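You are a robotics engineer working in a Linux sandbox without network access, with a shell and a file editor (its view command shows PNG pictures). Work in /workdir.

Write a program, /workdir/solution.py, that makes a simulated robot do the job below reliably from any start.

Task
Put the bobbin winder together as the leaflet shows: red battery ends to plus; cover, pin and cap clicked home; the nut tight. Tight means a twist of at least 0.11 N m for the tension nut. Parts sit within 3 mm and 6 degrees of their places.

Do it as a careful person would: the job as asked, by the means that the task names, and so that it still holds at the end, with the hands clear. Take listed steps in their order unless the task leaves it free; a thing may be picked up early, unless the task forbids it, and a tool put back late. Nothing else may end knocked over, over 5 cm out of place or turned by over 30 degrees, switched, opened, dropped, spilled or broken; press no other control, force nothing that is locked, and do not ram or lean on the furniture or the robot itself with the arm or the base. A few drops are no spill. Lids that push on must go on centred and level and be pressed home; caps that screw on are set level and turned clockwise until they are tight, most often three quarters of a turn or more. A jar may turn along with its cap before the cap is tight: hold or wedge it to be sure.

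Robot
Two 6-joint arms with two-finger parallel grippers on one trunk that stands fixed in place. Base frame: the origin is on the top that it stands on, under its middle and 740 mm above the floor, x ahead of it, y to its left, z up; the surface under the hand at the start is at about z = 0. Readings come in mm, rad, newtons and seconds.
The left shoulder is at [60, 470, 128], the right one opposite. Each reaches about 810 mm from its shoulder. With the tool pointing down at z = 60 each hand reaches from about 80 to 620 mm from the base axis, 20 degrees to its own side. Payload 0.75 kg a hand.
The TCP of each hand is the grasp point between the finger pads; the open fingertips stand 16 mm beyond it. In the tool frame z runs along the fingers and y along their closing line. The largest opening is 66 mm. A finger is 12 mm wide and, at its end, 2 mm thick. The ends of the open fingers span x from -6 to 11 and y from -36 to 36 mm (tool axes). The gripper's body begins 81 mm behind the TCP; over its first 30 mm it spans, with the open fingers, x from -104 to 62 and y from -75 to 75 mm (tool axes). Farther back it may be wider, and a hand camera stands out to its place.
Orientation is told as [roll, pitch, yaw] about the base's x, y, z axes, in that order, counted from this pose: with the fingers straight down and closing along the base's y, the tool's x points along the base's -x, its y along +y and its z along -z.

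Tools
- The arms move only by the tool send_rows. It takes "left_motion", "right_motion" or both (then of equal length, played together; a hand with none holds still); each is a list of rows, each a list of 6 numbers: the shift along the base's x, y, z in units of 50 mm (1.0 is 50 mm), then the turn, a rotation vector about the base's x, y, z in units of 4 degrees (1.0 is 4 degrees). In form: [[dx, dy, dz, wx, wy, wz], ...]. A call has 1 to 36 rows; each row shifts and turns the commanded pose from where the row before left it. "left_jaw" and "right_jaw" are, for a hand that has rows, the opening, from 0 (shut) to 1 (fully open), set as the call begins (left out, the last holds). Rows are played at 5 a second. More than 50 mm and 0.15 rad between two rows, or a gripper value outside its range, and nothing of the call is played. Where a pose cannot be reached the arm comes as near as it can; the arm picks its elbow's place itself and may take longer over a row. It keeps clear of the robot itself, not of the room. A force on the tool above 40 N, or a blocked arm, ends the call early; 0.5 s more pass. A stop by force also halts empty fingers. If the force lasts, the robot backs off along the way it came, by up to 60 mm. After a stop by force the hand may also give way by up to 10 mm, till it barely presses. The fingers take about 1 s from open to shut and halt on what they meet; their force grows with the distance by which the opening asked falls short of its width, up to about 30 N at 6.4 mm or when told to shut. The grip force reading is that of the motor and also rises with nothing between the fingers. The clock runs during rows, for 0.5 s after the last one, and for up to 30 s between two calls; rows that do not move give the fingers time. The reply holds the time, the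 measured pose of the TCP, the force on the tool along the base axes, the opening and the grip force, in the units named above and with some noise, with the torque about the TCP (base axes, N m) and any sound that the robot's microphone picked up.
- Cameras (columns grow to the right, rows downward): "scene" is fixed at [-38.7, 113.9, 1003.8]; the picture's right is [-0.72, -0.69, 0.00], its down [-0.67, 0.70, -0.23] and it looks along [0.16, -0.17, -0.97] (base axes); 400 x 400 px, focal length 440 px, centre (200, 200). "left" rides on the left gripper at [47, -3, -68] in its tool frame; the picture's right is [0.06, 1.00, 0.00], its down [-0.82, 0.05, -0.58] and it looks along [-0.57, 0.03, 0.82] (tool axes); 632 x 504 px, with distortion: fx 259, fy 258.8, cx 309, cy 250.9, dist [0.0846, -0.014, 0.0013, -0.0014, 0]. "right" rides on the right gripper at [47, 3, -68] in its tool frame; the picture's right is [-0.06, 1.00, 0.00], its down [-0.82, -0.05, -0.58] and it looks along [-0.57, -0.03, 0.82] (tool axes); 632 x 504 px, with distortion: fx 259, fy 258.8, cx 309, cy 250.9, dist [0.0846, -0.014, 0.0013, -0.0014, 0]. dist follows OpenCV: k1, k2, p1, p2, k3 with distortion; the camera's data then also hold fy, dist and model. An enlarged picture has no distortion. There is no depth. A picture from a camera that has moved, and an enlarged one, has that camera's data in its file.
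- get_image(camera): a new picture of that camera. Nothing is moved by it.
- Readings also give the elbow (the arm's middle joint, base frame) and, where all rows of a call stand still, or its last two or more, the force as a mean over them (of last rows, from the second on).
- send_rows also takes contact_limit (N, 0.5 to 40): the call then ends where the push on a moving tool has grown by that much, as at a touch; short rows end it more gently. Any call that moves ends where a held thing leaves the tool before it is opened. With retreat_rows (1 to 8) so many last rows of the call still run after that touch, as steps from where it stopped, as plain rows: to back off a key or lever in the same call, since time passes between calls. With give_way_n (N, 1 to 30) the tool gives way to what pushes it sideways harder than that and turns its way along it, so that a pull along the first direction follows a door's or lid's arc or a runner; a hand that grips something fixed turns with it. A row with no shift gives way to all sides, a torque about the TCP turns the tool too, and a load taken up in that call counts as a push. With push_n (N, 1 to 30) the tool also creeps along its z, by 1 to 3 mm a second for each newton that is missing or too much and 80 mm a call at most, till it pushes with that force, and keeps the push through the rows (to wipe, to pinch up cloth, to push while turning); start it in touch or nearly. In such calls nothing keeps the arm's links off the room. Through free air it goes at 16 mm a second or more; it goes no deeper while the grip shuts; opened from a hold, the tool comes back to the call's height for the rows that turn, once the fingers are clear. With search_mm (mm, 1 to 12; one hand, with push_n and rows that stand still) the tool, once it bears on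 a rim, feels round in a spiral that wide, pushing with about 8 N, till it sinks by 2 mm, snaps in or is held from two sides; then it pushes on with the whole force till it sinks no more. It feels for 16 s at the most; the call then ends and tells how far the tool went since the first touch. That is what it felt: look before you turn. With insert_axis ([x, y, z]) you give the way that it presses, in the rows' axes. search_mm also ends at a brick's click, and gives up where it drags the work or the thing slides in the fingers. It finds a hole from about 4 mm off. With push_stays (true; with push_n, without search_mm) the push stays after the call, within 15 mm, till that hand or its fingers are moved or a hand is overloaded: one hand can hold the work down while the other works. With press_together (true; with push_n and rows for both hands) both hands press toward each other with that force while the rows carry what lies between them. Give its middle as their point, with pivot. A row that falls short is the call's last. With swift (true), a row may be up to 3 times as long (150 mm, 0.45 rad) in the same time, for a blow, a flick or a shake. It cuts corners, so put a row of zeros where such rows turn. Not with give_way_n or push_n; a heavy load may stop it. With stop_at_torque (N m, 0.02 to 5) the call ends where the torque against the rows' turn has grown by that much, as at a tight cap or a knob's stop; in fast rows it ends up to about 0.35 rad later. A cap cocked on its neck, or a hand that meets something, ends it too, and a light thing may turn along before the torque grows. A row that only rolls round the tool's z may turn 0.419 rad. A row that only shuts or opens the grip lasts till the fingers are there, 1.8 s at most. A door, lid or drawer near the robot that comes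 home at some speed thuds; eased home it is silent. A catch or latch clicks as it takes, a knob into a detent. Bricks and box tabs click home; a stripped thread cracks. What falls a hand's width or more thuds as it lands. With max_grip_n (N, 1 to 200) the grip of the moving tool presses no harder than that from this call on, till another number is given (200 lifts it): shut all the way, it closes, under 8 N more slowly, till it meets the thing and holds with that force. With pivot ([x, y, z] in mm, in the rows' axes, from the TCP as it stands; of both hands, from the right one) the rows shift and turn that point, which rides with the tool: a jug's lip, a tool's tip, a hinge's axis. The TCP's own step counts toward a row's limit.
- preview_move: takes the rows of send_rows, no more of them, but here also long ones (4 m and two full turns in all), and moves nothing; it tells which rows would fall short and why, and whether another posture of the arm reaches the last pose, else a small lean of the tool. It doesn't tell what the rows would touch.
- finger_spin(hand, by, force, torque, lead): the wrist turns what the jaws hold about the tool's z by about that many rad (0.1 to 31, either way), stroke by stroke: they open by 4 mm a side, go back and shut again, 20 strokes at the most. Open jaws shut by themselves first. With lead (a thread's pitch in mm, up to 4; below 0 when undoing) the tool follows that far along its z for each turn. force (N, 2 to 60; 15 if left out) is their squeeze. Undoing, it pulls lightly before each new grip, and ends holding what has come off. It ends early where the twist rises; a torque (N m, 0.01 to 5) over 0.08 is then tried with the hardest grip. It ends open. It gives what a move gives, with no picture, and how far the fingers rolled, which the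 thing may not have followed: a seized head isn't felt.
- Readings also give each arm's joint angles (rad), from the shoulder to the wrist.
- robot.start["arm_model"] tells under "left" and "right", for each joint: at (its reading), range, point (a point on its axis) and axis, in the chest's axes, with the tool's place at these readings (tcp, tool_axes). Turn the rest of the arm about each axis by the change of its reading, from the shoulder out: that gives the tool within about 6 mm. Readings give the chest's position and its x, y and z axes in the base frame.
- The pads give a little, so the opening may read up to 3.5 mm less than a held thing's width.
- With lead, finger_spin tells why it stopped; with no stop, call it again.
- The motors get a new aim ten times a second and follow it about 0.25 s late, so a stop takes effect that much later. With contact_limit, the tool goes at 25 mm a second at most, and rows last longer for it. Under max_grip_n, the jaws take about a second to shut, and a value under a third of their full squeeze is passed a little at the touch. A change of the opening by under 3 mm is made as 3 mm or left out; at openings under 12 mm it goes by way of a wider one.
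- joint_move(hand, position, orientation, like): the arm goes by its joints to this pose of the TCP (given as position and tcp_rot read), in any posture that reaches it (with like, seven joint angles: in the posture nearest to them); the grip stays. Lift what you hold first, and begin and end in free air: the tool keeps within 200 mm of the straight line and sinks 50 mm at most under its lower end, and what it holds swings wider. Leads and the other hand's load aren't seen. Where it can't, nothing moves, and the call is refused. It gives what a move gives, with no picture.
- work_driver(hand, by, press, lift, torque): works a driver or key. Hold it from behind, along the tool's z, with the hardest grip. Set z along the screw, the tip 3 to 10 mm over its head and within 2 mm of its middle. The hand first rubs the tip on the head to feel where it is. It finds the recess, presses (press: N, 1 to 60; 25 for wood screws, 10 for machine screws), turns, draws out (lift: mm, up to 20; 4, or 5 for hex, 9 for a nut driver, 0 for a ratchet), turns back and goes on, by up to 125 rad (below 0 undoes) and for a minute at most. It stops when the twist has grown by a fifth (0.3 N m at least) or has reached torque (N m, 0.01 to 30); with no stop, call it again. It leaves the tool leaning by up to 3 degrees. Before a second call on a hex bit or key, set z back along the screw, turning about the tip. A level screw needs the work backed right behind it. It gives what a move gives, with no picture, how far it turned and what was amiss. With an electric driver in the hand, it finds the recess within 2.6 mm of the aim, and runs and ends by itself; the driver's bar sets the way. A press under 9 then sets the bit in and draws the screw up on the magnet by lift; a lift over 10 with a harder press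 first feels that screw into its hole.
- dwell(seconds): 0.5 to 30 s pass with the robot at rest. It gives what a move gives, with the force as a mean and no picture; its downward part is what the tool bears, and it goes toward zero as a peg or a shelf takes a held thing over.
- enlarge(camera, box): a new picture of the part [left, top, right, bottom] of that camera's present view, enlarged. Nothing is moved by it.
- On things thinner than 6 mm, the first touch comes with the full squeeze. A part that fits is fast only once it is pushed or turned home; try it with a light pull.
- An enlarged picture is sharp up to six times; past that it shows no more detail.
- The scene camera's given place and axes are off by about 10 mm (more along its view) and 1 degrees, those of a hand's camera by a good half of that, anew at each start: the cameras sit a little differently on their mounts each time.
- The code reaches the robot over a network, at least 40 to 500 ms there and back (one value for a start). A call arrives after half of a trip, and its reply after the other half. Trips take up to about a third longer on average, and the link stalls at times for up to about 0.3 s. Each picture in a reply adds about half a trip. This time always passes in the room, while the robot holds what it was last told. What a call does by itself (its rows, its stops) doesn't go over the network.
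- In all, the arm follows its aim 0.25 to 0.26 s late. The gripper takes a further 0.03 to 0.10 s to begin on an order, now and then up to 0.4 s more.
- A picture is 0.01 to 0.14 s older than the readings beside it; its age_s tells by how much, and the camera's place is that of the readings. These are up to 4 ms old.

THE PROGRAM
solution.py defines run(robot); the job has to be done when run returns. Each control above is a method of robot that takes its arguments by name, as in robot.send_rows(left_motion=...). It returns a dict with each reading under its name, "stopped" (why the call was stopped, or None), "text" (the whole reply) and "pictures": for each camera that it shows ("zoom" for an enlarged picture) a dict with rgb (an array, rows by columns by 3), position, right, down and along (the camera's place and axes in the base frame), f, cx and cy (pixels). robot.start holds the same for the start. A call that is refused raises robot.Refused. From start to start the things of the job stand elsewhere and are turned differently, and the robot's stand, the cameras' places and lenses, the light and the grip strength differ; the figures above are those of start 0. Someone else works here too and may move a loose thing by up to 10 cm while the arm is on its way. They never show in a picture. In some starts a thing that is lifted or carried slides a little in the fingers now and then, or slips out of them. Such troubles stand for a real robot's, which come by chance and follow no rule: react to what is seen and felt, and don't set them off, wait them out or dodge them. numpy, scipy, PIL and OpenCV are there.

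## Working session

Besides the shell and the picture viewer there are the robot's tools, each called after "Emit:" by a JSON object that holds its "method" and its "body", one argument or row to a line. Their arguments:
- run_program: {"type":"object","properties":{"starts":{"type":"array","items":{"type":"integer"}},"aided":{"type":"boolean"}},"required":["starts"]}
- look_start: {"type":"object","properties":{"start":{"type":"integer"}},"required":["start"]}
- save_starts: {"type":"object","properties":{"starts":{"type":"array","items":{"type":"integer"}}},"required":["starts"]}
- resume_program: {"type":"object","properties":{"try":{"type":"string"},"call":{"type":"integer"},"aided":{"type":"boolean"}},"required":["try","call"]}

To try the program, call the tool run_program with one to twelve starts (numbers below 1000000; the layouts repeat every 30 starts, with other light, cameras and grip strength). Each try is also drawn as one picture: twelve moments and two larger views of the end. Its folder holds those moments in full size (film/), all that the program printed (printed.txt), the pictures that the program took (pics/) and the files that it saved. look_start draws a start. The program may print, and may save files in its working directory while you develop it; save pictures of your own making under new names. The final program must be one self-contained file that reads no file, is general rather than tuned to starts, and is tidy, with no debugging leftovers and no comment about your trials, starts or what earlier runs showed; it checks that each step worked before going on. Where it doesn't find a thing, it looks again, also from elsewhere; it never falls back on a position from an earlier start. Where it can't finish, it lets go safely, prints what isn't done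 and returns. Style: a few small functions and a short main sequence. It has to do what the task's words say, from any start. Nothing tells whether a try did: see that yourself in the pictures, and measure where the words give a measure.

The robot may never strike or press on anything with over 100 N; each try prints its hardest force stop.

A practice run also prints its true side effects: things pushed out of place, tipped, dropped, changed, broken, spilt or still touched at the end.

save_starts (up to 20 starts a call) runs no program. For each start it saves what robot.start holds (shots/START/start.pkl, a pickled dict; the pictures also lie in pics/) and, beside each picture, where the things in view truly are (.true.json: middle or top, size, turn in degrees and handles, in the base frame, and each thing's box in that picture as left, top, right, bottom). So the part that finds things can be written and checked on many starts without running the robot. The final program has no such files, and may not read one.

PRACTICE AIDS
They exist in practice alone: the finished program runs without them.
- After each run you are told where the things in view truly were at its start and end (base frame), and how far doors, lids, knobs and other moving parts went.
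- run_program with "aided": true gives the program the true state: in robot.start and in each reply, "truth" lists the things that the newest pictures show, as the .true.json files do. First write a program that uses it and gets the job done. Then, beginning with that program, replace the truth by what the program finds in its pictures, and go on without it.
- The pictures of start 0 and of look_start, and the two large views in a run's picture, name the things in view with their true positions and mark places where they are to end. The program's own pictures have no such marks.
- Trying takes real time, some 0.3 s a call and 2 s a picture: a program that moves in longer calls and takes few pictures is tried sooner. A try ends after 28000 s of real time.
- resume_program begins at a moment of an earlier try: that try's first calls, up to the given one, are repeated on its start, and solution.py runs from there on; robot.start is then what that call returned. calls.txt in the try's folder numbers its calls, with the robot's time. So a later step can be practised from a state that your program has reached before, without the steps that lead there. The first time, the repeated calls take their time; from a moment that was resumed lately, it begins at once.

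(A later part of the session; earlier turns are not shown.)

```bash
cd /workdir && cat src/60_look.py
```

```text
# ---------------------------------------------------------------- measuring what is about where it should be

def snap(bench, camera, thing, around=None):
    """A picture for measuring thing, which knows what may hide it."""
    view = camera.picture(around)
    view.screens += [(FRAME, np.eye(4))] + [(other.model, other.pose) for other in bench.standing(thing)]
    view.screens += [(hand_model(round(arm.width)), arm.pose) for arm in bench.arms if arm is not camera]
    view.screens += [(arm.held.model, arm.pose @ arm.grip) for arm in bench.arms if arm.held not in (None, thing)]
    return view


def surroundings(thing, pose, margin):
    return np.vstack([apply(pose, thing.corners) + margin * way for way in np.r_[np.eye(3)[:2], -np.eye(3)[:2]]])


def looseness(thing):
    """How far a lying part may be from a guess; the cap and the nut may lean on a rim or a peg."""
    rise, tilt = {"cap": (4, 0.25), "nut": (0.3, 0.1)}.get(thing.name, (0.15, 0.001))
    return 3, 3, rise, tilt, tilt, 0.001 if thing.symmetry == "round" else 0.1


def locate(view, thing, guesses, doubt, reaches, pull):
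    """The best fit of a part; the long cover also fits when slid along itself, so its ends are sought as well."""
    pose, quality = best_fit(view, thing.model, guesses, doubt, reaches, pull)
    if thing.symmetry == "half" and thing.seat is None:
        slid = candidates(view, thing.model, [pose], np.outer(span(80, 1), pose[:3, 0]), 3)
        return best_fit(view, thing.model, [pose, *slid], doubt, reaches, 0.001)
    return pose, quality


def measure(bench, camera, thing, reach=18, enough=0.33):
    """Measures a part that should lie within reach of its noted pose; tells if it is there."""
    reach += 14 * (thing.symmetry == "half" and thing.seat is None)
    view = snap(bench, camera, thing, surroundings(thing, thing.pose, reach))
    guesses = [thing.pose, *candidates(view, thing.model, [thing.pose], square(reach, 1), 2)]
    pose, quality = locate(view, thing, guesses, looseness(thing), (8, 5, 3, 2), 0.005)
    if quality > enough:
        thing.pose = pose
    return quality > enough


def measure_held(bench, arm):
    """Measures how the held part sits between the fingers, where it may have slid down."""
    thing = arm.held
    view = snap(bench, arm, thing, surroundings(thing, arm.pose @ arm.grip, 9))
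    slides = [*np.outer(sorted(span(5, 1.25), key=abs), view.eye[:3, 1]), *np.outer((3, 6, 9), (0, 0, -1))]
    doubt = *[0.7 if thing.name == "spring" else 2] * 3, 0.01, 0.01 if thing.corners.max() < 24 else 0.04, 0.005
    guesses = [shift(*slide) @ arm.pose @ arm.grip for slide in slides]
    pose, quality = locate(view, thing, guesses, doubt, (7, 5, 3, 2), 0.007)
    if quality > 0.3:
        arm.grip = inv(arm.pose) @ pose
    return quality > 0.3


def measure_body(bench, arm, point):
    """Measures the body, most closely around that point of it; it must be about where it was noted."""
    body, doubt = bench.body, (4, 4, 1.5, 0.004, 0.004, 0.03)
    views = [snap(bench, arm, body), snap(bench, arm, body, apply(body.pose, point) + grid((-45, 45), (-45, 45), [0]))]
    guesses = candidates(views[0], body.model, [body.pose @ turn(z=a) for a in span(0.06, 0.06)], square(60, 3), 3)
    guess = best_fit(views[0], body.model, [body.pose, *guesses], doubt, (8, 5, 3))[0]
    pose, quality, _ = fit(views, body.model, guess, doubt, (5, 3, 2, 2))
    if quality < 0.55 or norm(apply(pose - body.pose, point)) > 12:
        raise bench.lose(body, "is not where it was")
    bench.put(body, pose)


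def measure_post(bench, arm, spot, height):
    """How far the top of the post at that spot of the body lies from its due place, as a pin may lean a little."""
    (radius, bevel, play), top = POSTS[spot], bench.body.pose @ shift(*spot, height)
    model = [bore(radius, -bevel, "metal"), bore(radius - bevel, 0, "metal")]
    post = bench.things["pin" if spot == SOCKET else "body"]
    view = snap(bench, arm, post, top[:3, 3] + grid((-20, 20), (-20, 20), [0]))
    guesses = [top, *candidates(view, model, [top], square(play, 0.4), 10, 1.2)]
    pose, quality = best_fit(view, model, guesses, (1, 1, 0.1, 0.01, 0.01, 0.001), (4, 3, 2), 0.015)
    return (pose - top)[:2, 3] * (quality > 0.45 and share_shown(view, model, pose) > 0.6)


# ---------------------------------------------------------------- searching

def viewpoint(bench, arm, point, yaw, height):
    """A pose near that height, and that yaw from the arm's heading, from which the camera sees point; or None."""
    cloud, heading = bench.cloud(), np.arctan2(*np.subtract(point[1::-1], arm.shoulder[1::-1]))
    for ahead, turned, lean in sorted(itertools.product((0, 40, -40, 80, 130), (0, 0.4, -0.4), (0, 0.25, 0.5)),
                                      key=lambda o: abs(o[0]) / 100 + abs(o[1]) + 2 * o[2]):
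        pose = shift(*point[:2]) @ turn(z=heading + yaw + turned) @ turn(y=-lean) @ shift(15 - ahead, 0, height) @ DOWN
        if arm.solve(pose, 1) is not None and bench.clearance(arm, pose, cloud, OPEN) > 25:
            return pose
    return None


def lookouts(bench, wary):
    """The cameras to search with in turn: the fixed one first, or last if wary, and the hands' at several places."""
    park_both(bench)
    if not wary:
        yield bench.scene
    for arm, spots in ((bench.right, ((200, -170), (150, -100), (380, -300), (330, -30))),
                       (bench.left, ((220, 190), (330, 30), (150, 100), (380, 280)))):
        for spot, yaw in zip(spots, (0, 1.4, -0.8, -0.8) if arm is bench.right else (0, 0.8, -1.4, 0.8)):
            spot = spot + min(bench.variety, 3) * bench.random.uniform(-20, 20, 2)
            pose = viewpoint(bench, arm, spot, yaw, 180)
            if pose is not None:
                travel(bench, arm, pose, None if arm.held else OPEN)
                yield arm
        park(bench, arm)
    yield bench.scene


def search_large(bench, camera, things):
    """Searches a whole picture for the body, the tray or the leaflet; the last two face the robot."""
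    view = snap(bench, camera, None)
    for thing in things:
        rough = [box("grey", (0, 0, 6), (280, 260, 12))] if thing is bench.tray else thing.model[:4]
        yaws = range(0, 360, 6) if thing is bench.body else range(-130, -49, 4)
        guesses = candidates(view, rough, [shift(330) @ turn(z=a * DEG) for a in yaws], square(330, 8), 8)
        if guesses := [guess for guess in guesses if view.shows(apply(guess, thing.cloud[::20])).mean() > 0.4]:
            reaches = np.maximum(np.array([15, 9, 5, 2]) * view.scale(guesses[0][:3, 3]), (6, 4, 3, 2))
            pose, quality = best_fit(view, thing.model, guesses, (20, 20, 5, 0.02, 0.02, 0.1), reaches)
            if quality > 0.48:
                bench.put(thing, levelled(pose))


def attitudes(thing):
    """The ways in which a loose part may lie on a level floor."""
    if thing.symmetry != "round":
        return [turn(z=a * DEG) for a in (range(0, 180, 6) if thing.symmetry == "half" else range(0, 360, 12))]
    leaning = [turn(z=a * DEG) @ shift(z=7) @ turn(y=20 * DEG) for a in range(0, 360, 60)] if thing.name == "cap" else []
    return [np.eye(4), *leaning]


def plausible(view, thing, pose, cloud):
    """Whether a part may lie at pose: well in view, inside no other thing, and unlike the bare table in looks."""
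    def colours(points):
        return view.sample(view.project(apply(pose, points))[None])[0]

    around = apply(inv(pose), cloud[distance(cloud, pose[:3, 3]) < norm(thing.corners, axis=1).max()])
    if any((piece.gap(around) < -2.5).any() for piece in thing.model) or share_shown(view, thing.model, pose) < 0.7:
        return False
    if thing.name == "cover":
        rows = outline(view, thing.model, pose)
        inner, outer = (np.log(colours(rows[:, :3] + k * rows[:, 3:6]) + 12) @ TINTS["teal"] for k in (-6, 6))
        return np.median(inner) > np.percentile(outer, 70) + 0.06
    inner, outer = (colours(thing.cloud * (k, k, 1)).min(1) for k in (1, 1.8))
    return thing.model[0].colour != "metal" or np.percentile(inner, 90) > 1.15 * np.median(outer)


def spot_parts(bench, view, things, middle):
    """The pose, the quality of the fit and the thing for what looks like one of the things in a patch of the table."""
    cloud = bench.cloud()
    for thing in things:
        shifts = square(93, 1.5 if thing.width < 13 else 3)
        shifts[:, 2] = bench.floor(middle + shifts)
        guesses = candidates(view, thing.model, [shift(*middle) @ pose for pose in attitudes(thing)], shifts, 12)
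        for guess in itertools.islice((guess for guess in guesses if plausible(view, thing, guess, cloud)), 4):
            pose, quality, _ = fit([view], thing.model, guess, looseness(thing), (5, 3, 2))
            if plausible(view, thing, pose, cloud):
                yield pose, quality, thing


def search_small(bench, camera, things):
    """Searches the tray's places and then the table, patch by patch, and takes a closer look at the likeliest spots."""
    def confirm(thing, pose, enough=0.47):
        if thing.pose is None and pose is not None and camera.sees(pose[:3, 3]):
            thing.pose = pose
            if not measure(bench, camera, thing, 5, enough):
                thing.pose = None

    def promise(pose, quality, thing):
        ways = [norm((pose - near)[:2, 3]) for near in [bench.tray.pose, *thing.missed]]
        return quality - max(0, min(ways) - 150) / 1200 - 0.2 * sum(way < 8 for way in ways[1:])

    for thing in things:
        if thing.name in TRAY_PLACES:
            confirm(thing, bench.tray.pose @ shift(*TRAY_PLACES[thing.name]))
        if thing.name == "pin":
            confirm(thing, bench.things["spool"].pose)
    things, found = [thing for thing in things if thing.pose is None], []
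    for middle in grid(np.arange(20, 600, 180), np.arange(-420, 320, 180), [0]) if things else ():
        if camera.sees(middle + square(50, 50)):
            view = snap(bench, camera, None, middle + grid((-120, 120), (-120, 120), (0, 20)))
            found += spot_parts(bench, view, things, middle)
    for pose, quality, thing in sorted(found, key=lambda entry: -promise(*entry)):
        enough = (0.55 if thing.model[0].colour == "metal" else 0.47) - 0.02 * min(bench.variety, 4)
        taken = any(part.pose is not None and norm(part.pose[:2, 3] - pose[:2, 3]) < 15 for part in bench.parts)
        if promise(pose, quality, thing) > enough - 0.1 and quality > enough - 0.04 and not taken:
            confirm(thing, pose, enough)


def search(bench, things):
    """Looks with one camera after another for those of the things whose place is not known."""
    def lost():
        return [thing for thing in things if thing.pose is None]

    if lost():
        for camera in lookouts(bench, any(len(thing.missed) % 3 == 2 for thing in lost())):
            (search_large if things[0].symmetry is None else search_small)(bench, camera, lost())
            if not lost():
                break
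        park_both(bench)


def require(things):
    if lost := [thing.name for thing in things if thing.pose is None]:
        raise Setback("not found: " + ", ".join(lost))


# ---------------------------------------------------------------- calibrating

def calibrate_camera(arm):
    """Finds the camera's true place on the hand from the open fingers."""
    fingers = finger_model(arm.width)
    views = [arm.picture(), arm.picture(apply(arm.pose, grid((-20, 20), (-55, 55), (-5, 20))))]
    for view in views:
        view.eye, view.screens = arm.told_mount, []
    shifts = grid(span(14, 1), span(12, 1), span(18, 2))
    guess = shift(*shifts[sweep(views[0], fingers, np.eye(4), shifts, 1).argmax()])
    pose, quality, _ = fit(views, fingers, guess, (3, 3, 4, 0.006, 0.006, 0.006))
    arm.mount = inv(pose) @ arm.told_mount
    return quality > 0.5


def calibrate_joints(bench):
    """Fits the arms' joint errors, and the places of body and tray, to all sightings of these two; returns the misfit."""
    arms, marks = bench.arms, list({sighting[2]: 0 for sighting in bench.sightings})
    doubt = np.tile([0.03, 0.02, 0.02, 0.05, 0.04, 0.05, 0.7, 0.7, 0.7, 0.005, 0.005, 0.005], 2)

    def misses(x):
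        for arm, errors in zip(arms, np.split(x[:24] * doubt, 2)):
            arm.errors = errors
        for mark, (a, b, yaw) in zip(marks, x[24:].reshape(-1, 3)):
            mark.pose = shift(a, b) @ turn(z=yaw / 100)
        return np.concatenate([x[:24]] + [weight @ change(np.eye(4), inv(arm.true_pose(q) @ seen) @ mark.pose)
                                          for arm, q, mark, seen, weight in bench.sightings])

    start = np.r_[np.r_[arms[0].errors, arms[1].errors] / doubt,
                  np.ravel([(*mark.pose[:2, 3], yaw_of(mark.pose) * 100) for mark in marks])]
    return np.abs(misses(least_squares(misses, start, loss="soft_l1", f_scale=2, max_nfev=15).x)).max()


def sight(bench, arm, mark):
    """Looks for the body or the tray about where it should be, and calibrates on it if it shows well."""
    view, doubt = snap(bench, arm, mark), (20, 20, 20, 0.1, 0.1, 0.1)
    known = sum(sighting[0] is arm for sighting in bench.sightings) > 1
    poses = [mark.pose @ turn(z=a * DEG) for a in span(3 if known else 12, 3)]
    guesses = candidates(view, mark.model, poses, square(45 if known else 72, 3), 4)
    guess = best_fit(view, mark.model, guesses, doubt, (12, 8, 5, 3))[0]
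    pose, quality, information = fit([view], mark.model, guess, doubt, (4, 2, 2))
    if quality > 0.55:
        spread = inv(information) + np.diag(np.repeat([0.4, 0.002], 3) ** 2)
        bench.sightings.append((arm, view.joints, mark, arm.mount @ inv(view.eye) @ pose, inv(np.linalg.cholesky(spread))))
        calibrate_joints(bench)
    return quality > 0.55


def study(bench, arm, mark, yaws):
    """Calibrates the arm on views of the body or the tray from several sides; returns how many served."""
    served = 0
    for yaw, height in zip(yaws, itertools.cycle((150, 190))):
        pose = viewpoint(bench, arm, mark.pose[:3, 3], yaw, height)
        if pose is not None:
            travel(bench, arm, pose)
            served += sight(bench, arm, mark)
    return served


def calibrate_arms(bench):
    """Tells if the arms' sightings agree; they do not where something was moved meanwhile."""
    left, right, body, tray = bench.left, bench.right, bench.body, bench.tray
    bench.sightings, left.errors, right.errors = [], np.zeros(12), np.zeros(12)
    body.pose = tray.pose = None
    search(bench, [body, tray, bench.leaflet])
    if body.pose is None or tray.pose is None:
        return False
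    enough = study(bench, left, body, (0, -1.2, 1.2, 2, -2)) > 2 and study(bench, left, tray, (0, 0.8)) > 0
    park(bench, left)
    enough = enough and study(bench, right, tray, (0, -1.2, 1.2, -0.5, 2, -2)) > 2
    park(bench, right)
    return enough and calibrate_joints(bench) < 8


def calibrate_scene(bench):
    """Corrects the fixed camera's pose by the tray, which the hands have measured."""
    tray = bench.tray
    view = snap(bench, bench.scene, tray, surroundings(tray, tray.pose, 50))
    guesses = candidates(view, tray.model, [tray.pose @ turn(z=a * DEG) for a in span(3, 1.5)], square(60, 2), 3)
    pose, quality = best_fit(view, tray.model, guesses, (20, 20, 15, 0.02, 0.02, 0.05), (8, 5, 3, 2))
    if quality > 0.5:
        bench.scene.plain.eye = tray.pose @ inv(pose) @ view.eye


def survey(bench):
    """Calibrates cameras and arms, and finds everything."""
    for arm in bench.right, bench.left:
        park(bench, arm)
        arm.rest(2, OPEN)
        if not calibrate_camera(arm):
            arm.move(shift(-60, -60 * arm.side) @ arm.pose @ turn(z=0.6))
            calibrate_camera(arm)
    if not any(calibrate_arms(bench) for _ in range(4)):
        raise Setback("the arms could not be calibrated")
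    calibrate_scene(bench)
    bench.body.pose = bench.leaflet.pose = None
    search(bench, [bench.body, bench.leaflet])
    require([bench.leaflet])
```

```bash
cd /workdir && cat src/70_plan.py src/80_handle.py
```

```text
# ---------------------------------------------------------------- choosing grips

# approach and hold are the tool's poses in the thing's frame before and after the fingers close.
Plan = namedtuple("Plan", "cost arm approach opening hold fitting")


def likenesses(thing, pose):
    """The poses in which the thing looks the same as at pose."""
    if thing.symmetry == "roll":
        return [pose @ shift(z=7) @ turn(x=a) @ shift(z=-7) for a in span(41 * DEG, 5 * DEG)]
    return [pose @ turn(z=a * DEG) for a in range(0, 360, 15 if thing.symmetry == "round" else 180)]


def holds(thing, deepest, fitting):
    """The ways to grip a thing, as poses of the tool in its frame, each with its drawback; the best come first."""
    screwed = fitting and thing.name == "nut"
    pitches = (0,) if screwed else (0, 10, -10, 20, -20, 30, -30, 45, -45, 60, -60)
    offsets = (0, 25, -25, 50, -50) if thing.symmetry == "half" else (0,)
    yaws = (0,) if thing.symmetry != "roll" else (0, 180) if fitting else (0, 180, 90, 270)
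    found = []
    for pitch, along, yaw in itertools.product(np.radians(pitches), offsets, np.radians(yaws)):
        depth = (min(thing.depth, deepest) - 5 * abs(np.sin(pitch))) / np.cos(pitch)
        if pitch == 0 or depth > min(2, thing.depth / 3):
            hold = shift(along, 0, thing.bite) @ turn(z=yaw) @ turn(y=-pitch) @ DOWN
            found.append((5 * abs(pitch) + abs(along) / 20, hold @ shift(0 if screwed else -PAD_X, 0, depth - TIP_Z)))
    return sorted(found, key=lambda pair: pair[0])


def posture_cost(arm, pose, rise):
    """How awkward the arm's posture is at pose; infinite where it cannot come down to it from rise above."""
    q = arm.solve(pose, 1)
    if q is None or arm.solve(shift(z=rise) @ pose, 1) is None:
        return np.inf
    return 3 * np.arccos(min(1, -pose[2, 2])) + 0.05 * q[5] ** 2 + 2 * max(0, 1.1 - q[2])


def crowding_cost(bench, arm, pose, cloud, opening, rise):
    """How tight the room is for the open hand on its way down to pose; infinite where it would touch something."""
    tips = apply(pose, grid((-2.6, 7.6), (-opening / 2, opening / 2), [TIP_Z]))
    floor = bench.floor(tips)
    if (tips[:, 2] < floor - (9 if arm.held else 1.1)).any():
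        return np.inf
    cloud = cloud[(cloud[:, 2] > max(tips[:, 2].min(), floor.min()) + 0.2) | (distance(cloud[:, :2], tips[0, :2]) > 90)]
    gaps = []
    for height in 0, rise / 2, rise:
        gaps.append(bench.clearance(arm, shift(z=height) @ pose, cloud, opening))
        if gaps[-1] < (0.3 if arm.held else 1.5):
            return np.inf
    return 12 / gaps[0]


def best_pose(bench, arm, poses, cloud, opening, rise):
    """The least cost of working at any of these tool poses, and its index."""
    best = np.inf, 0
    costs = [posture_cost(arm, pose, rise) for pose in poses] + bench.variety * bench.random.random(len(poses))
    for cost, index in sorted(zip(costs, itertools.count())):
        if cost + 0.6 < best[0]:
            best = min(best, (cost + crowding_cost(bench, arm, poses[index], cloud, opening, rise), index))
    return best


def best_likeness(bench, arm, thing, hold, poses, rise):
    """The least cost of a hold on the thing at any of these poses, and the pose that has it."""
    if not poses:
        return 0, None
    cloud = bench.cloud(thing)
    cloud = cloud[distance(cloud, poses[0][:3, 3]) < 330]
    cost, index = best_pose(bench, arm, [pose @ hold for pose in poses], cloud, thing.width_in(hold) + ROOM, rise)
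    return cost, poses[index]


def swivels(thing, hold):
    """How the closing fingers may have to turn the thing into a hold, with the drawback and the opening this needs."""
    yield 0, np.eye(4), thing.width_in(hold) + ROOM
    pivot = shift(apply(hold, (PAD_X, 0, TIP_Z))[0], 0, thing.bite)
    for yaw, roll in itertools.product((0, 15, -15, 30, -30, 42, -42), (0, 8, -8)) if thing.symmetry == "half" else ():
        if yaw or roll:
            swivel = pivot @ turn(z=yaw * DEG) @ turn(x=roll * DEG) @ inv(pivot)
            yield 4 + abs(yaw) / 5 + abs(roll) / 4, swivel, thing.width + ROOM + 2 + 0.6 * abs(yaw)


def plan_grip(bench, arm, thing, places, rise, fitting=False):
    """The best way to take the thing and bring it to one of places."""
    best, cloud = Plan(np.inf, arm, None, None, None, fitting), bench.cloud(thing)
    cloud, bite = cloud[distance(cloud, thing.pose[:3, 3]) < 330], apply(thing.pose, [(0, 0, thing.bite)])
    looks = likenesses(thing, thing.pose)
    for drawback, hold in holds(thing, min(bite[0, 2] - bench.floor(bite)[0], np.inf if fitting else thing.bite + 1), fitting):
        for extra, swivel, opening in swivels(thing, hold):
            if drawback + extra < best.cost - 1 and not (fitting and extra):
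                poses = [look @ swivel @ hold for look in looks]
                cost, index = best_pose(bench, arm, poses, cloud, opening, thing.height + 15)
                cost += drawback + extra
                if cost < best.cost and (cost := cost + best_likeness(bench, arm, thing, hold, places, rise)[0]) < best.cost:
                    best = Plan(cost, arm, inv(thing.pose) @ poses[index], opening, hold, fitting)
    return best


def free_spots(bench, thing):
    """Level places with room for the thing, each with its drawback; the best come first.

    They lie in the strip between the arms, or on the left arm's side for a thing that is being put aside.
    """
    spots = grid(np.arange(170, 440, 12.0), span(108, 12) + 220 * thing.aside, [0])
    spots[:, 2] = bench.floor(spots)
    cloud, (length, breadth) = bench.cloud(thing), np.abs(thing.corners[:, :2]).max(0)
    rim, ranked = grid((-length - 4, length + 4), (-breadth - 4, breadth + 4), [0]), []
    for spot in spots[(spots[:, 2] < DECK) | (thing.name == "cover")]:
        around = cloud[(cloud[:, 2] > spot[2] + 0.5) & (distance(cloud, spot) < length + 90)]
        ways = [(spot - arm.shoulder)[:2] * (1, -arm.side) for arm in bench.arms[:2 - thing.aside]]
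        awkward = sum(max(0, norm(way) - 520) / 25 + max(0, np.arctan2(way[1], way[0]) / DEG - 70) / 2 for way in ways)
        for yaw in [0] if thing.symmetry == "round" else np.arange(6) * 30 * DEG:
            pose = shift(*spot) @ turn(z=yaw)
            near = apply(inv(pose), around)
            beside = np.hypot(np.maximum(np.abs(near[:, 0]) - length + breadth, 0), near[:, 1]) - breadth
            free = (beside - 0.3 * np.minimum(near[:, 2], 60)).min(initial=20)
            if free > 2 and (bench.floor(apply(pose, rim)) == spot[2]).all():
                ranked.append((20 / free + awkward + 4 * (spot[2] == DECK), pose))
    return sorted(ranked, key=lambda pair: pair[0])


def poses_at(thing, spot):
    return likenesses(thing, spot) + (likenesses(thing, spot @ turn(z=np.pi)) if thing.symmetry == "roll" else [])


def relay_places(bench, thing):
    """Places from which the left arm can take the thing well, each with its drawback; the best come first."""
    hold = holds(thing, thing.bite, False)[0][1]
    for cost, spot in free_spots(bench, thing)[:150:3]:
        places = poses_at(thing, spot)
        if (cost := cost + 2 * best_likeness(bench, bench.left, thing, hold, places, 30)[0]) < np.inf:
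            yield cost, places


def cheapest(options):
    """The best of the first few (cost, option) that can be done at all, or None."""
    feasible = itertools.islice((pair for pair in options if pair[0] < np.inf), 6)
    return min(feasible, key=lambda pair: pair[0], default=(0, None))[1]


def plan_relay(bench, thing):
    """The best way for either arm to take the thing to where the left one can take it well, or None."""
    arms = [arm for arm in bench.arms if plan_grip(bench, arm, thing, None, 0).cost < np.inf]
    plans = ((cost, plan_grip(bench, arm, thing, places, 30)) for cost, places in relay_places(bench, thing) for arm in arms)
    return cheapest((cost + plan.cost, plan) for cost, plan in plans) if arms else None


def obstacle(bench, thing):
    """A loose part that keeps the thing from being relayed, or None."""
    poses = {part: part.pose for part in bench.loose() if part.pose is not None and part.name not in (thing.name, "pin")}
    try:
        for part in sorted(poses, key=lambda part: distance(apply(part.pose, part.cloud), thing.pose[:3, 3]).min()):
            part.pose = None
            if plan_relay(bench, thing):
                return part
        return None
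    finally:
        for part, pose in poses.items():
            part.pose = pose


def seats(bench, part):
    return likenesses(part, bench.body.pose @ shift(*SEATS[part.name][0]))


def plan_fit(bench, part):
    return plan_grip(bench, bench.left, part, seats(bench, part), SEATS[part.name][1] + 15, True)


def within_reach(bench, part):
    """Whether the left arm can work well at the part's seat."""
    return any(drawback + best_likeness(bench, bench.left, part, hold, seats(bench, part), SEATS[part.name][1] + 15)[0] < 9
               for drawback, hold in holds(part, part.depth, True))


# ---------------------------------------------------------------- taking and setting down

SAFE_HEIGHT, TIGHT = 205, 0.11
# Where to try next, along the tool's x and y, when a part lands on the rim of its seat.
PROBES = 1.3 * np.array([(0, 0), (-1, 0), (1, 0), (0, -1), (0, 1), (-2, 0), (2, 0), (-1, -1), (1, 1), (1, -1), (-1, 1)])


def gripped(arm):
    return -4.5 < arm.width - arm.held.width_in(inv(arm.grip)) < 2.5


def let_go(arm, rise):
    thing, arm.held = arm.held, None
    thing.pose = arm.pose @ arm.grip
    opening = max(thing.width_in(inv(arm.grip)), arm.width) + ROOM
    for _ in range(3):
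        with suppress(Setback):
            arm.rest(5, opening)
            break
    arm.rise(rise)


def look_again(bench, arm, thing):
    """Makes sure of a part's place just before the grip; a pin that stands in the spool is known by the spool."""
    spool, noted = bench.things["spool"], thing.pose
    nested = thing.name == "pin" and spool.pose is not None and norm((spool.pose - noted)[:2, 3]) < 8
    mark = spool if nested else thing
    if not measure(bench, arm, mark):
        raise bench.lose(mark, "is not where it was")
    thing.pose = shift(*(mark.pose - thing.pose)[:3, 3]) @ thing.pose
    if norm((thing.pose - noted)[:2, 3]) > 10:
        raise Setback(f"the {thing.name} has moved")


def take(bench, thing, plan):
    """Picks the thing up as planned."""
    cost, arm, approach, opening, hold, fitting = plan
    if cost == np.inf:
        raise Setback(f"no grip on the {thing.name}")
    park(bench, bench.left if arm is bench.right else bench.right)
    clear = thing.height - thing.bite + thing.depth + 3
    travel(bench, arm, shift(z=clear + 14) @ thing.pose @ approach, min(OPEN, opening + 16))
    look_again(bench, arm, thing)
    goal = thing.pose @ approach
    arm.move(shift(z=clear + 9) @ goal, opening=opening)
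    arm.settle(shift(z=clear + 9) @ goal, (0, 0, TIP_Z), 1.2)
    on_floor = apply(goal, [(0, 0, TIP_Z)])[0, 2] < bench.floor(goal[None, :3, 3])[0] + 1.5
    arm.lower(goal, (0, 0, TIP_Z), (clear + 1, 2, 0, -1.5, -3, -4.5)[:6 if on_floor else 3], clear, 3.5)
    arm.rest(6, 0, max_grip_n=thing.squeeze)
    miss = change(arm.pose, goal)[:3] @ arm.pose[:3, :3]
    arm.held, arm.grip, arm.tries = thing, shift(miss[0], 0, miss[2]) @ inv(hold), 2 * fitting
    if not gripped(arm):
        let_go(arm, clear + 15)
        raise bench.lose(thing, "was not caught")
    arm.rise(70 if thing.name == "pin" else 30)


def carry(bench, arm, places, rise):
    """Brings the held part to rise above the best of places and measures it in the hand; returns that place."""
    cost, place = best_likeness(bench, arm, arm.held, inv(arm.grip), places, rise)
    if cost == np.inf:
        raise Setback(f"the {arm.held.name} cannot be brought there as it is held")
    hovers = [shift(z=rise + extra) @ place @ inv(arm.grip) for extra in (25, 12, 0)]
    travel(bench, arm, next(pose for pose in hovers if arm.solve(pose, 0.5) is not None))
    if not (gripped(arm) and measure_held(bench, arm)) and arm.tries:
        raise Setback(f"the {arm.held.name} sits badly in the hand")
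    return place


def insert(bench, arm, place, lead, high, low=-7):
    """Lowers the held part past the rim, lead above place, till it stops less than high above place, or reaches low."""
    def height():
        return (arm.pose @ arm.grip - place)[2, 3]

    stops = np.r_[lead + np.array([4, 0.5, -0.8, -2, -3.3, -5]), np.arange(lead - 8, 12, -7), 10, 7, 4, 1.5, -1, -3, -5, -7]
    stops = np.r_[stops[stops > low], low]
    forces = np.where((stops > lead - 9) & (arm.held.name != "pin"), 3.8, 7)
    for probe in 0.7 * PROBES[:, ::-1] if arm.held.name == "cover" else PROBES:
        tip, tool = arm.grip[:3, 3], place @ inv(arm.grip)
        goal = shift(*apply(turn(z=yaw_of(tool)), (*probe, 0))) @ tool
        arm.move(shift(z=lead + 11) @ goal, 4)
        arm.settle(shift(z=lead + 11) @ goal, tip)
        borne = arm.lower(goal, tip, stops, lead + 3, forces)
        if high <= height() < lead - 12:
            # Well past the rim and yet too high: the part may have slid down in the fingers.
            measure_held(bench, arm)
        if height() < high:
            return borne or low > 0
        arm.rise(lead + 8 - height())
    return False


def set_down(bench, arm):
    """Sets the held part down where the left arm can take it well."""
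    thing = arm.held
    places = cheapest((cost + best_likeness(bench, arm, thing, inv(arm.grip), places, 30)[0], places)
                      for cost, places in relay_places(bench, thing))
    thing.aside = False
    if not places:
        raise Setback(f"no room to set the {thing.name} down")
    place = carry(bench, arm, places, 15)
    arm.move(shift(z=20) @ place @ inv(arm.grip))
    arm.lower(place @ inv(arm.grip), arm.grip[:3, 3], (12, 4, *np.arange(1, -8, -1.5)), 3, 4)
    let_go(arm, thing.height + 20)
    thing.pose = levelled(thing.pose, place[2, 3])


def stand_in_spool(bench, arm):
    """The pin would hardly stand by itself, so it is put down in the spool."""
    pin, spool = arm.held, bench.things["spool"]
    require([spool])
    place = inv(spool.pose) @ carry(bench, arm, likenesses(pin, spool.pose), 72)
    arm.move(shift(z=72) @ spool.pose @ place @ inv(arm.grip))
    if not measure(bench, arm, spool, 10):
        raise bench.lose(spool, "is not where it was")
    if not insert(bench, arm, spool.pose @ place, spool.height, 20, 2):
        raise Setback("the pin does not go into the spool")
    let_go(arm, 40)
    pin.pose = spool.pose


def take_for_relay(bench, thing):
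    """Picks the thing up to bring it nearer, or else a part that is in its way."""
    spool = bench.things["spool"]
    if thing.name == "pin" and any(plan_grip(bench, arm, thing, None, 0).cost < np.inf for arm in bench.arms):
        require([spool])
        plan = min((plan_grip(bench, arm, thing, likenesses(thing, spool.pose), 72) for arm in bench.arms), key=lambda p: p.cost)
        ready = max(plan_fit(bench, spool).cost, plan.cost) < 6 + 2 * bench.variety
        return take(bench, thing, plan) if ready else take_for_relay(bench, spool)
    if plan := plan_relay(bench, thing):
        return take(bench, thing, plan)
    if other := obstacle(bench, thing):
        for other.aside in True, False:
            if plan := plan_relay(bench, other):
                return take(bench, other, plan)
    raise bench.lose(thing, "cannot be gripped where it seems to be")


# ---------------------------------------------------------------- fitting

def tighten(arm):
    """Turns the held nut on in small steps till it is well past tight or the fingers slip; tells if it is tight."""
    torques = []
    while len(torques) < 40 and not (len(torques) > 5 and np.mean(torques[-6:]) > TIGHT + 0.08):
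        arm.roll(arm.aim[5] + 0.035)
        torques.append(arm.torque)
    return np.mean(torques[-6 if len(torques) < 40 else -16:]) > TIGHT + 0.03


def screw(arm):
    """Runs the held nut down stroke by stroke and tightens it."""
    def regrip(angle):
        arm.send([arm.aim] * 4, arm.held.width + 7)
        arm.roll(angle)
        arm.send([arm.aim] * 5, 0, max_grip_n=200)

    for _ in range(14):
        if not arm.roll(2.9, stop_at_torque=0.08):
            arm.rest()
            regrip(min(arm.aim[5], 1))
            if tighten(arm):
                return
        regrip(-2.9)
    raise Setback("the nut does not get tight")


def press_on_top(arm, part, place):
    """Presses the part with the shut fingertips, as near to its middle as the arm reaches."""
    tips = PAD_X, 0, TIP_Z
    along = apply(inv(place) @ arm.pose, tips)[0]
    goals = [shift(*apply(place, (share * along, 0, part.height)) - apply(arm.pose, tips)) @ arm.pose for share in (0, 0.5, 1)]
    goal = next((goal for goal in goals if arm.solve(goal, 0.5) is not None), goals[-1])
    arm.move(shift(z=14) @ goal, opening=0)
    arm.settle(shift(z=14) @ goal, tips)
    arm.lower(goal, tips, (9, 6, 3, 0, -3), 8)
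    arm.press(goal, tips, 32)
    arm.rise(25)


def click_home(arm, place):
    """Presses the held part till it clicks; where the fingers slide on it, their tips press on its top."""
    part = arm.held
    arm.rest(5, 0, max_grip_n=200)
    arm.press(place @ inv(arm.grip), arm.grip[:3, 3], 28)
    if not arm.heard and part.name != "cap":
        let_go(arm, part.height - part.bite + part.depth + 20)
        press_on_top(arm, part, place)
    if not arm.heard:
        raise Setback(f"the {part.name} did not click")


def take_aim(bench, arm, seat):
    """Measures where the held part has to go; over a post the hand first steps aside to let the camera see its top."""
    (point, lead, _), body = SEATS[arm.held.name], bench.body
    hover, threaded = shift(z=lead + 16) @ body.pose @ seat @ inv(arm.grip), point[2] > DECK
    aside = shift(*apply(turn(z=yaw_of(hover)), (-8 - arm.held.corners[:, 0].max(), 0, 0))) @ hover
    roomy = threaded and arm.solve(aside, 0.5) is not None and bench.clearance(arm, aside, bench.cloud()) > 5
    arm.move(aside if roomy else hover)
    measure_body(bench, arm, point)
    return shift(*measure_post(bench, arm, point[:2], point[2] + lead) if threaded else ()) @ body.pose @ seat


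def check_seat(bench, arm, part):
    """Looks whether the part is in its seat; the body may have slid while the part was fastened."""
    if part.name == "nut" or not measure(bench, arm, part, 4, 0.2):
        measure_body(bench, arm, part.seat[:3, 3])
        if not measure(bench, arm, part, 4, 0.2):
            part.seat = None
            raise bench.lose(part, "is not in its seat")


def fit_part(bench, arm):
    """Brings the held part to its seat, lowers it there and fastens it."""
    part = arm.held
    _, lead, high = SEATS[part.name]
    try:
        seat = inv(bench.body.pose) @ carry(bench, arm, seats(bench, part), lead + 15)
    finally:
        arm.tries -= 1
    place, arm.heard = take_aim(bench, arm, seat), ""
    # The fingertips reach below the second disc, and must stop short of the first.
    low = max(1, 1.5 - apply(inv(arm.grip), (0, 0, TIP_Z))[2]) if part.name == "second disc" else -7
    if not insert(bench, arm, place, lead, high, low):
        raise Setback(f"the {part.name} does not go into its seat")
    try:
        if part.name in ("cover", "pin", "cap"):
            click_home(arm, place)
        if part.name == "nut":
            screw(arm)
        part.seat = seat
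    finally:
        if arm.held:
            let_go(arm, lead + 25)
    part.pose = place
    check_seat(bench, arm, part)


def drag_body(bench, arm):
    """Pulls the body by its stud toward the middle of the arm's reach."""
    body, cloud = bench.body, bench.cloud(bench.body, *[part for part in bench.parts if part.seat is not None])
    home = np.arctan2(*np.subtract((220, 300), apply(body.pose, (*STUD, 0))[1::-1]))
    ways = [turn(z=home + a)[:3, 0] for a in (0, 0.4, -0.4, 0.8, -0.8)]
    way = max(ways, key=lambda way: min(20, body.model[0].gap(apply(inv(shift(*40 * way) @ body.pose), cloud)).min()))
    bite = (*STUD, max([46] + [p.seat[2, 3] + p.height for p in bench.parts if p.seat is not None and SEATS[p.name][0][:2] == STUD]) + 4)
    grips = [turn(z=home) @ turn(y=lean * DEG) @ turn(z=side * np.pi / 2) @ DOWN @ shift(-PAD_X, 0, -TIP_Z)
             for lean in (0, 8, 16, 24, -12) for side in (-1, 1)]
    cost, best = best_pose(bench, arm, [shift(*apply(body.pose, bite)) @ grip for grip in grips], bench.cloud(body), 30, 60)
    if cost == np.inf:
        raise Setback("the body is out of reach")
    travel(bench, arm, shift(*apply(body.pose, (*STUD, 105))) @ grips[best], 30)
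    measure_body(bench, arm, (*STUD, DECK))
    goal = shift(*apply(body.pose, bite)) @ grips[best]
    arm.move(shift(z=95 - bite[2]) @ goal)
    arm.lower(goal, (0, 0, TIP_Z), (87 - bite[2], 5, 0), 86 - bite[2])
    arm.rest(5, 0, max_grip_n=200)
    try:
        bench.variety += 1
        bench.put(body, None)
        arm.move(shift(*45 * way) @ arm.pose, 2.5)
    finally:
        arm.rest(2)
        arm.rest(5, 30)
        arm.rise(SAFE_HEIGHT - arm.pose[2, 3])
```

```bash
cd /workdir && cat src/90_main.py src/dev_common.py src/dev_full.py src/dev_t2.py; cat tools/build.sh tools/off2.py tools/off3.py tools/sub.py
```

```text
# ---------------------------------------------------------------- the job

def back_off(bench):
    """Lifts the hands clear, and notes any part that has left the fingers."""
    for arm in bench.arms:
        if arm.held and arm.width < 2.5:
            thing, arm.held = arm.held, None
            thing.pose = arm.pose @ arm.grip
            print(bench.lose(thing, "has slipped out"))
        if arm.pose[2, 3] < SAFE_HEIGHT - 15:
            arm.rise(SAFE_HEIGHT - arm.pose[2, 3])


def take_stock(bench):
    back_off(bench)
    search(bench, [bench.body])
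    search(bench, bench.loose())
    bench.shaken = False


def advance(bench, part):
    """Takes the next step toward fitting the part."""
    holder, nut = next((arm for arm in bench.arms if arm.held), None), bench.things["nut"]
    if not holder and part.pose is None:
        # It may have been mistaken for another part, so all are looked for anew.
        for other in bench.loose():
            other.pose = None
    require([bench.body] if holder else [bench.body, part])
    if holder and holder.tries:
        fit_part(bench, holder)
    elif holder:
        (stand_in_spool if holder.held.name == "pin" else set_down)(bench, holder)
    elif nut.seat is None and not (within_reach(bench, part) and within_reach(bench, nut)):
        drag_body(bench, bench.left)
    elif (plan := plan_fit(bench, part)).cost < 8 + 3 * bench.variety:
        take(bench, part, plan)
    else:
        bench.variety += 0.5
        take_for_relay(bench, part)


def install(bench, part):
    """Works on the part till it is fitted, trying things a little differently after each setback."""
    bench.variety = 0
    bench.shaken |= part.pose is None
    while part.seat is None:
        if bench.variety > 10:
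            raise Setback(f"the {part.name} could not be fitted")
        try:
            if bench.shaken or bench.body.pose is None:
                take_stock(bench)
            advance(bench, part)
        except Setback as setback:
            print(f"Trying again: {setback}.")
            bench.variety, bench.shaken = bench.variety + 1, True


def clear_hands(bench):
    """Sets down what is still held and parks the arms."""
    with suppress(Setback):
        back_off(bench)
    for arm in bench.arms:
        with suppress(Setback):
            if arm.held:
                set_down(bench, arm)
        with suppress(Setback):
            park(bench, arm)


def run(robot):
    bench = Bench(robot)
    try:
        survey(bench)
        for part in bench.parts:
            install(bench, part)
        print("The bobbin winder is put together.")
    except Setback as setback:
        print(f"Stopped: {setback}. Not fitted:", ", ".join(part.name for part in bench.parts if part.seat is None))
    clear_hands(bench)


# ================================================================ dev only
import pickle, time, sys, traceback, collections, builtins
np.set_printoptions(precision=2, suppress=True, linewidth=200)
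SHOT = [0]; NOW = [0]; CALLS = [0]
LOG = open('log.txt', 'w', buffering=1)
def print(*a, **k): k.pop('file', None); builtins.print(*a, **k, file=LOG)
say = builtins.print
def N(v): return '(' + ','.join(f'{x:.1f}'.replace('-0.0', '0').replace('.0', '') for x in v) + ')'
def pack(v): return dict(png=cv2.imencode('.png', v.raw)[1], focal=v.focal, centre=v.centre, dist=v.distortion, eye=v.eye, joints=getattr(v, 'joints', None), screens=[([(p.colour, p.corners) for p in m], pose) for m, pose in v.screens])
def overlay(view, items, label=''):
    im = np.ascontiguousarray(view.raw[..., ::-1]).copy()
    im = (255 * (im / 255.) ** .8).astype(np.uint8)
    for model, pose, col in items:
        rows = outline(view, model, pose, 5)
        P = apply(pose, rows[:, :3]); ok = view.shows(P)
        for u in view.project(P[ok]): cv2.circle(im, tuple(np.round(u * 8).astype(int)), 5, col, -1, cv2.LINE_AA, 3)
    cv2.putText(im, label, (5, 18), 0, .55, (0, 255, 255), 1, cv2.LINE_AA)
    return im
_vi = View.__init__
def vi(self, picture): _vi(self, picture); self.raw = np.asarray(picture['rgb'])
View.__init__ = vi
FITS = []
_fit = fit
def fit(views, model, guess, doubt, *a, **k):
    r = _fit(views, model, guess, doubt, *a, **k); FITS.append((views, model, guess, r)); return r
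_bf = best_fit
def best_fit(view, model, guesses, *a, **k):
    r = _bf(view, model, guesses, *a, **k); FITS.append(([view], model, guesses[0], (*r, None))); return r
def traced(name):
    f = globals()[name]
    def g(*a, **k):
        before = [x.pose for x in a if isinstance(x, Thing)] or [a[0].body.pose if isinstance(a[0], Bench) else None]; FITS.clear(); t = time.process_time()
        cam = [x for x in a if isinstance(x, Camera)]; cam = cam[0] if cam else a[0].scene; held = cam.held
        try: return f(*a, **k)
        finally: log_fit(a, before, cam, held)
    def log_fit(a, before, cam, held):
        if FITS:
            views, model, guess, (pose, q, H) = FITS[-1]
            th = [x for x in a if isinstance(x, Thing)]
            th = th[0].name if th else held.name if name == 'measure_held' else ''
            if name in ('measure', 'measure_body'): guess = before[0]
            SHOT[0] += 1; d = change(np.eye(4), inv(guess) @ pose); d[3:] /= DEG
            print(f'  [{SHOT[0]:03d}] {name} {cam.name[0]} {th} q={q:.2f} s={share_shown(views[-1], model, pose):.1f} at {N(pose[:3, 3])} tilt {np.degrees(np.arccos(min(1, pose[2, 2]))):.1f} d={N(d)}')
            pickle.dump(dict(kind=name, thing=th, arm=cam.name, views=[pack(v) for v in views], guess=guess, pose=pose, q=q, tool=getattr(cam, 'pose', None), before=before, marks=[(t.name, t.pose) for t in a[0].things.values()] if isinstance(a[0], Bench) else None), open(f'f{SHOT[0]:03d}.pkl', 'wb'))
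            cv2.imwrite(f'f{SHOT[0]:03d}.jpg', overlay(views[-1], [(model, pose, (255, 0, 255))], f'{SHOT[0]} {name} {th} {q:.2f}'))
    globals()[name] = g
for n in ('calibrate_camera', 'calibrate_scene', 'sight', 'measure', 'measure_held', 'measure_body', 'measure_post'): traced(n)
_snap = snap; TILE = [0]
def snap(bench, camera, thing, around=None):
    v = _snap(bench, camera, thing, around)
    if thing is None:
        TILE[0] += 1; pickle.dump(dict(view=pack(v), around=around, cam=camera.name, marks=[(t.name, t.pose) for t in bench.things.values()]), open(f't{TILE[0]:03d}.pkl', 'wb'))
    return v
def noted(name, show=lambda a, r: ''):
    f = globals()[name]
    def g(*a, **k):
        r = f(*a, **k); print(f'{name}', *[x.name for x in a if isinstance(x, (Thing, Camera))], show(a, r), f't={NOW[0]:.0f} cpu={time.process_time():.0f} call={CALLS[0]}'); return r
    globals()[name] = g
def where(ths): return [(t.name, None if t.pose is None else t.pose[:3, 3].round().tolist()) for t in ths]
noted('search_large', lambda a, r: where(a[2])); noted('search_small', lambda a, r: where(a[2])); noted('calibrate_arms', lambda a, r: (r, round(calibrate_joints(a[0]), 1) if a[0].sightings else 0))
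noted('set_down'); noted('drag_body'); noted('install'); noted('survey')
_take = take
def take(bench, thing, plan):
    if plan.approach is not None: print('take', 'fit' if plan.fitting else 'relay', plan.arm.name, thing.name, round(plan.cost, 1), 'lean', round(np.degrees(np.arccos(min(1, -(thing.pose @ plan.approach)[2, 2])))), f't={NOW[0]:.0f} cpu={time.process_time():.0f}')
    return _take(bench, thing, plan)
_read = Arm.read
def read(self, reply):
    _read(self, reply); NOW[0] = reply['time_s']
    extra = [l for l in reply.get('text', '').split('\n') if not l.startswith(('left', 'right', 'chest', 'time_s', 'stops so far')) or 'short' in l]
    if extra and reply is not self.robot.start: print('    !', self.name[0], round(reply['time_s']), CALLS[0], extra)
Arm.read = read
NAMES = {'body': 'winder body', 'tray': 'tray', 'leaflet': 'leaflet', 'cover': 'cover', 'spool': 'thread', 'cap': 'cap', 'spring': 'spring', 'nut': 'nut', 'rest': 'rest', 'pin': 'pin', 'bobbin': 'large bobbin'}
def truth_of(robot, name, k=0):
    t = [t for t in robot.start.get('truth', []) if name in t['name']]
    return t[k] if len(t) > k else None
def compare(bench, robot):
    o = []
    for n, tn in NAMES.items():
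        t, th = truth_of(robot, tn), bench.things[n]
        if th.pose is None: o.append(f'{n} LOST')
        elif t:
            d = apply(th.pose, (0, 0, th.height / 2)) - t['centre'] - (*(bench.tray.pose[:2, 3] - truth_of(robot, 'tray')['centre'][:2]), 0)
            if norm(d) > 9: o.append(f'{n} {d.round()}')
    return o
def state(bench):
    return dict(things={n: (t.pose, t.seat) for n, t in bench.things.items()}, eye=bench.scene.plain.eye, extra={k: v for k, v in vars(bench).items() if isinstance(v, (np.ndarray, int, float))},
                arms=[(a.errors, a.mount, a.told_mount, a.aim, a.joints, a.held and a.held.name, a.grip, a.tries) for a in (bench.left, bench.right)])
def checkpoint(bench): pickle.dump(state(bench), open(f's{CALLS[0]:04d}.pkl', 'wb'))
def restore(bench, path):
    s = pickle.load(open(path, 'rb')); bench.scene.plain.eye = s['eye']; vars(bench).update(s['extra'])
    for n, (p, seat) in s['things'].items(): bench.things[n].pose, bench.things[n].seat = p, seat
    for a, v in zip((bench.left, bench.right), s['arms']):
        a.errors, a.mount, a.told_mount, a.aim, a.joints, h, a.grip, a.tries = v; a.held = h and bench.things[h]
def saving(name):
    f = globals()[name]
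    def g(bench, *a, **k): checkpoint(bench); print(f'-- {name}', *[x.name for x in a if isinstance(x, Thing)], 'call', CALLS[0], f't={NOW[0]:.0f}'); return f(bench, *a, **k)
    globals()[name] = g
for n in ('advance',): saving(n)
_lower = Arm.lower
def lower(self, goal, point, *a, **k):
    log = []; mv = self.send
    def m(*b, **c): mv(*b, **c); log.append(np.r_[change(goal @ shift(*point), self.pose @ shift(*point))[:3], self.load])
    self.send = m
    try: r = _lower(self, goal, point, *a, **k)
    finally:
        del self.send
        print('    lower', self.name[0], ' '.join(f'({l[0]:.1f},{l[1]:.1f},{l[2]:.1f}|{l[3]:.0f})' for l in log))
    return r
Arm.lower = lower
_press = Arm.press
def press(self, goal, point, *a, **k):
    mv = self.send
    def m(*b, **c): mv(*b, **c); print('    press', change(goal @ shift(*point), self.pose @ shift(*point))[:3], self.reply[self.name + '_force'])
    self.send = m
    try: return _press(self, goal, point, *a, **k)
    finally: del self.send
Arm.press = press
_roll = Arm.roll
def roll(self, angle, *a, **k):
    r = _roll(self, angle, *a, **k); print(f'    roll {self.joints[5]:.2f} z={(self.pose @ self.grip)[2, 3]:.1f} tq={self.torque:.2f} w={self.width}', r); return r
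Arm.roll = roll
_gr = gripped
def gripped(arm):
    print('    width', arm.width, arm.held.width, arm.reply[arm.name + '_grip_force']); return _gr(arm)
_Si = Setback.__init__
SAID = []
def si(self, *a):
    _Si(self, *a); print('SETBACK', *a)
    if a not in SAID[-2:] and 'was stopped' not in a[0]: say(f'{NOW[0]:.0f}s c{CALLS[0]}', *a)
    SAID.append(a)
Setback.__init__ = si
LIMIT = [5400]; SPENT = collections.Counter(); COUNT = collections.Counter()
class Timed:
    def __init__(self, robot): self._r = robot; self.t0 = time.time()
    def __getattr__(self, n):
        f = getattr(self._r, n)
        if n in ('start', 'Refused'): return f
        def g(**k):
            t = time.time(); CALLS[0] += 1
            if t - self.t0 > LIMIT[0]: raise TimeoutError
            try: return f(**k)
            finally: SPENT[n] += time.time() - t; COUNT[n] += 1
        return g
    def report(self): print('  real', round(time.time() - self.t0), 'cpu', round(time.process_time()), 'sim', NOW[0], {k: (COUNT[k], round(v)) for k, v in SPENT.items()})

_run = run
def run(robot):
    robot = Timed(robot)
    try: _run(robot)
    except Exception as e:
        print(traceback.format_exc()); say('failed', repr(e))
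    robot.report()

KEYS = {(186, 194): 0, (270, 117): 1, (256, 173): 2, (157, 205): 3, (224, 136): 4, (305, 211): 5, (227, 104): 6, (145, 189): 7, (190, 206): 8, (160, 220): 9, (253, 167): 10, (219, 117): 11, (236, 201): 12, (184, 179): 13, (115, 215): 14, (143, 203): 15, (208, 194): 16, (267, 165): 17, (231, 109): 18, (192, 147): 19, (217, 148): 20, (179, 196): 21, (186, 193): 22, (208, 211): 23, (165, 171): 24, (189, 139): 25, (236, 162): 26, (154, 189): 27, (266, 176): 28, (162, 147): 29}
def run(robot):
    robot = Timed(robot); bench = Bench(robot); names = list(SEATS)
    c = truth_of(robot, 'winder body')['centre'][:2]; key = KEYS[min(KEYS, key=lambda k: norm(np.subtract(k, c)))]
    todo = {14: names[:3], 21: names[:3], 17: names[3:7], 2: names[3:7]}.get(key, names[7:])
    try:
        survey(bench)
        for name in todo:
            install(bench, bench.things[name]); robot.report()
        back_off(bench); park_both(bench)
    except Exception as e:
        print(traceback.format_exc()); say('failed', repr(e))
#!/bin/bash
# build.sh [dev tail]: joins src/[0-9]*.py (and the dev files) into solution.py
cd /workdir
if [ -n "$1" ]; then cat src/[0-9]*.py src/dev_common.py src/dev_$1.py > solution.py; else cat src/[0-9]*.py > solution.py; fi
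python -m py_compile solution.py && wc -l solution.py
"""offline helpers: loads the core source and saved fits"""
import glob,pickle,sys,numpy as np,cv2
src=''.join(open(f).read() for f in sorted(glob.glob('/workdir/src/[0-9]*.py')))
exec(src,globals())
np.set_printoptions(precision=2,suppress=True,linewidth=200)
TH=make_things(); _P={}
def piece(c,k):
    key=(c,k.tobytes())
    if key not in _P: _P[key]=Piece(c,k)
    return _P[key]
def unpack(d):
    v=View.__new__(View); v.raw=cv2.imdecode(d['png'],1); v.rgb=cv2.GaussianBlur(v.raw.astype(np.float32),(0,0),0.6)
    v.size=np.array(v.raw.shape[1::-1]); v.focal,v.centre,v.distortion,v.eye,v.joints=d['focal'],d['centre'],d['dist'],d['eye'],d['joints']
    v.screens=[([piece(c,k) for c,k in m],p) for m,p in d['screens']]; return v
def load(f):
    d=pickle.load(open(f,'rb')); d['views']=[unpack(v) for v in d['views']]; return d
def overlay(view,items,label='',hide=True):
    im=np.ascontiguousarray(view.raw[...,::-1]).copy(); im=(255*(im/255.)**.8).astype(np.uint8)
    for model,pose,col in items:
        rows=outline(view,model,pose,5); P=apply(pose,rows[:,:3]); ok=view.shows(P) if hide else view.inside(view.project(P))
        for u in view.project(P[ok]): cv2.circle(im,tuple(np.round(u*8).astype(int)),6,col,-1,cv2.LINE_AA,3)
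    cv2.putText(im,label,(5,18),0,.55,(0,255,255),1,cv2.LINE_AA); return im
sys.path.insert(0,'/workdir/tools'); from mont import mont
exec(open('/workdir/tools/off2.py').read())
import time
def restore(bench, path):
    s = pickle.load(open(path, 'rb')); bench.scene.plain.eye = s['eye']; vars(bench).update(s['extra'])
    for n, (p, seat) in s['things'].items(): bench.things[n].pose, bench.things[n].seat = p, seat
    for a, v in zip((bench.left, bench.right), s['arms']):
        a.errors, a.mount, a.told_mount, a.aim, a.joints, h, a.grip, a.tries = v; a.held = h and bench.things[h]
def bench_at(path):
    class R: start=pickle.load(open('/workdir/shots/26/start.pkl','rb')); Refused=KeyError
    b=Bench(R); restore(b,'/workdir/runs/'+path+'.pkl'); return b
def show(th,p):
    if p is None or p.approach is None: return None
    T=th.pose@p.approach; return p.arm.name,round(p.cost,1),T[:3,3].round(),T[:3,2],round(p.opening),p.arm.solve(T)
def sub(f,a,b,n=1):
    f='/workdir/src/'+f; s=open(f).read(); assert a in s,(f,a); open(f,'w').write(s.replace(a,b) if n==0 else s.replace(a,b,n))
def between(f,a,b,new):
    f='/workdir/src/'+f; s=open(f).read(); i=s.index(a); j=s.index(b,i+1) if b else len(s); open(f,'w').write(s[:i]+new+s[j:])
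```

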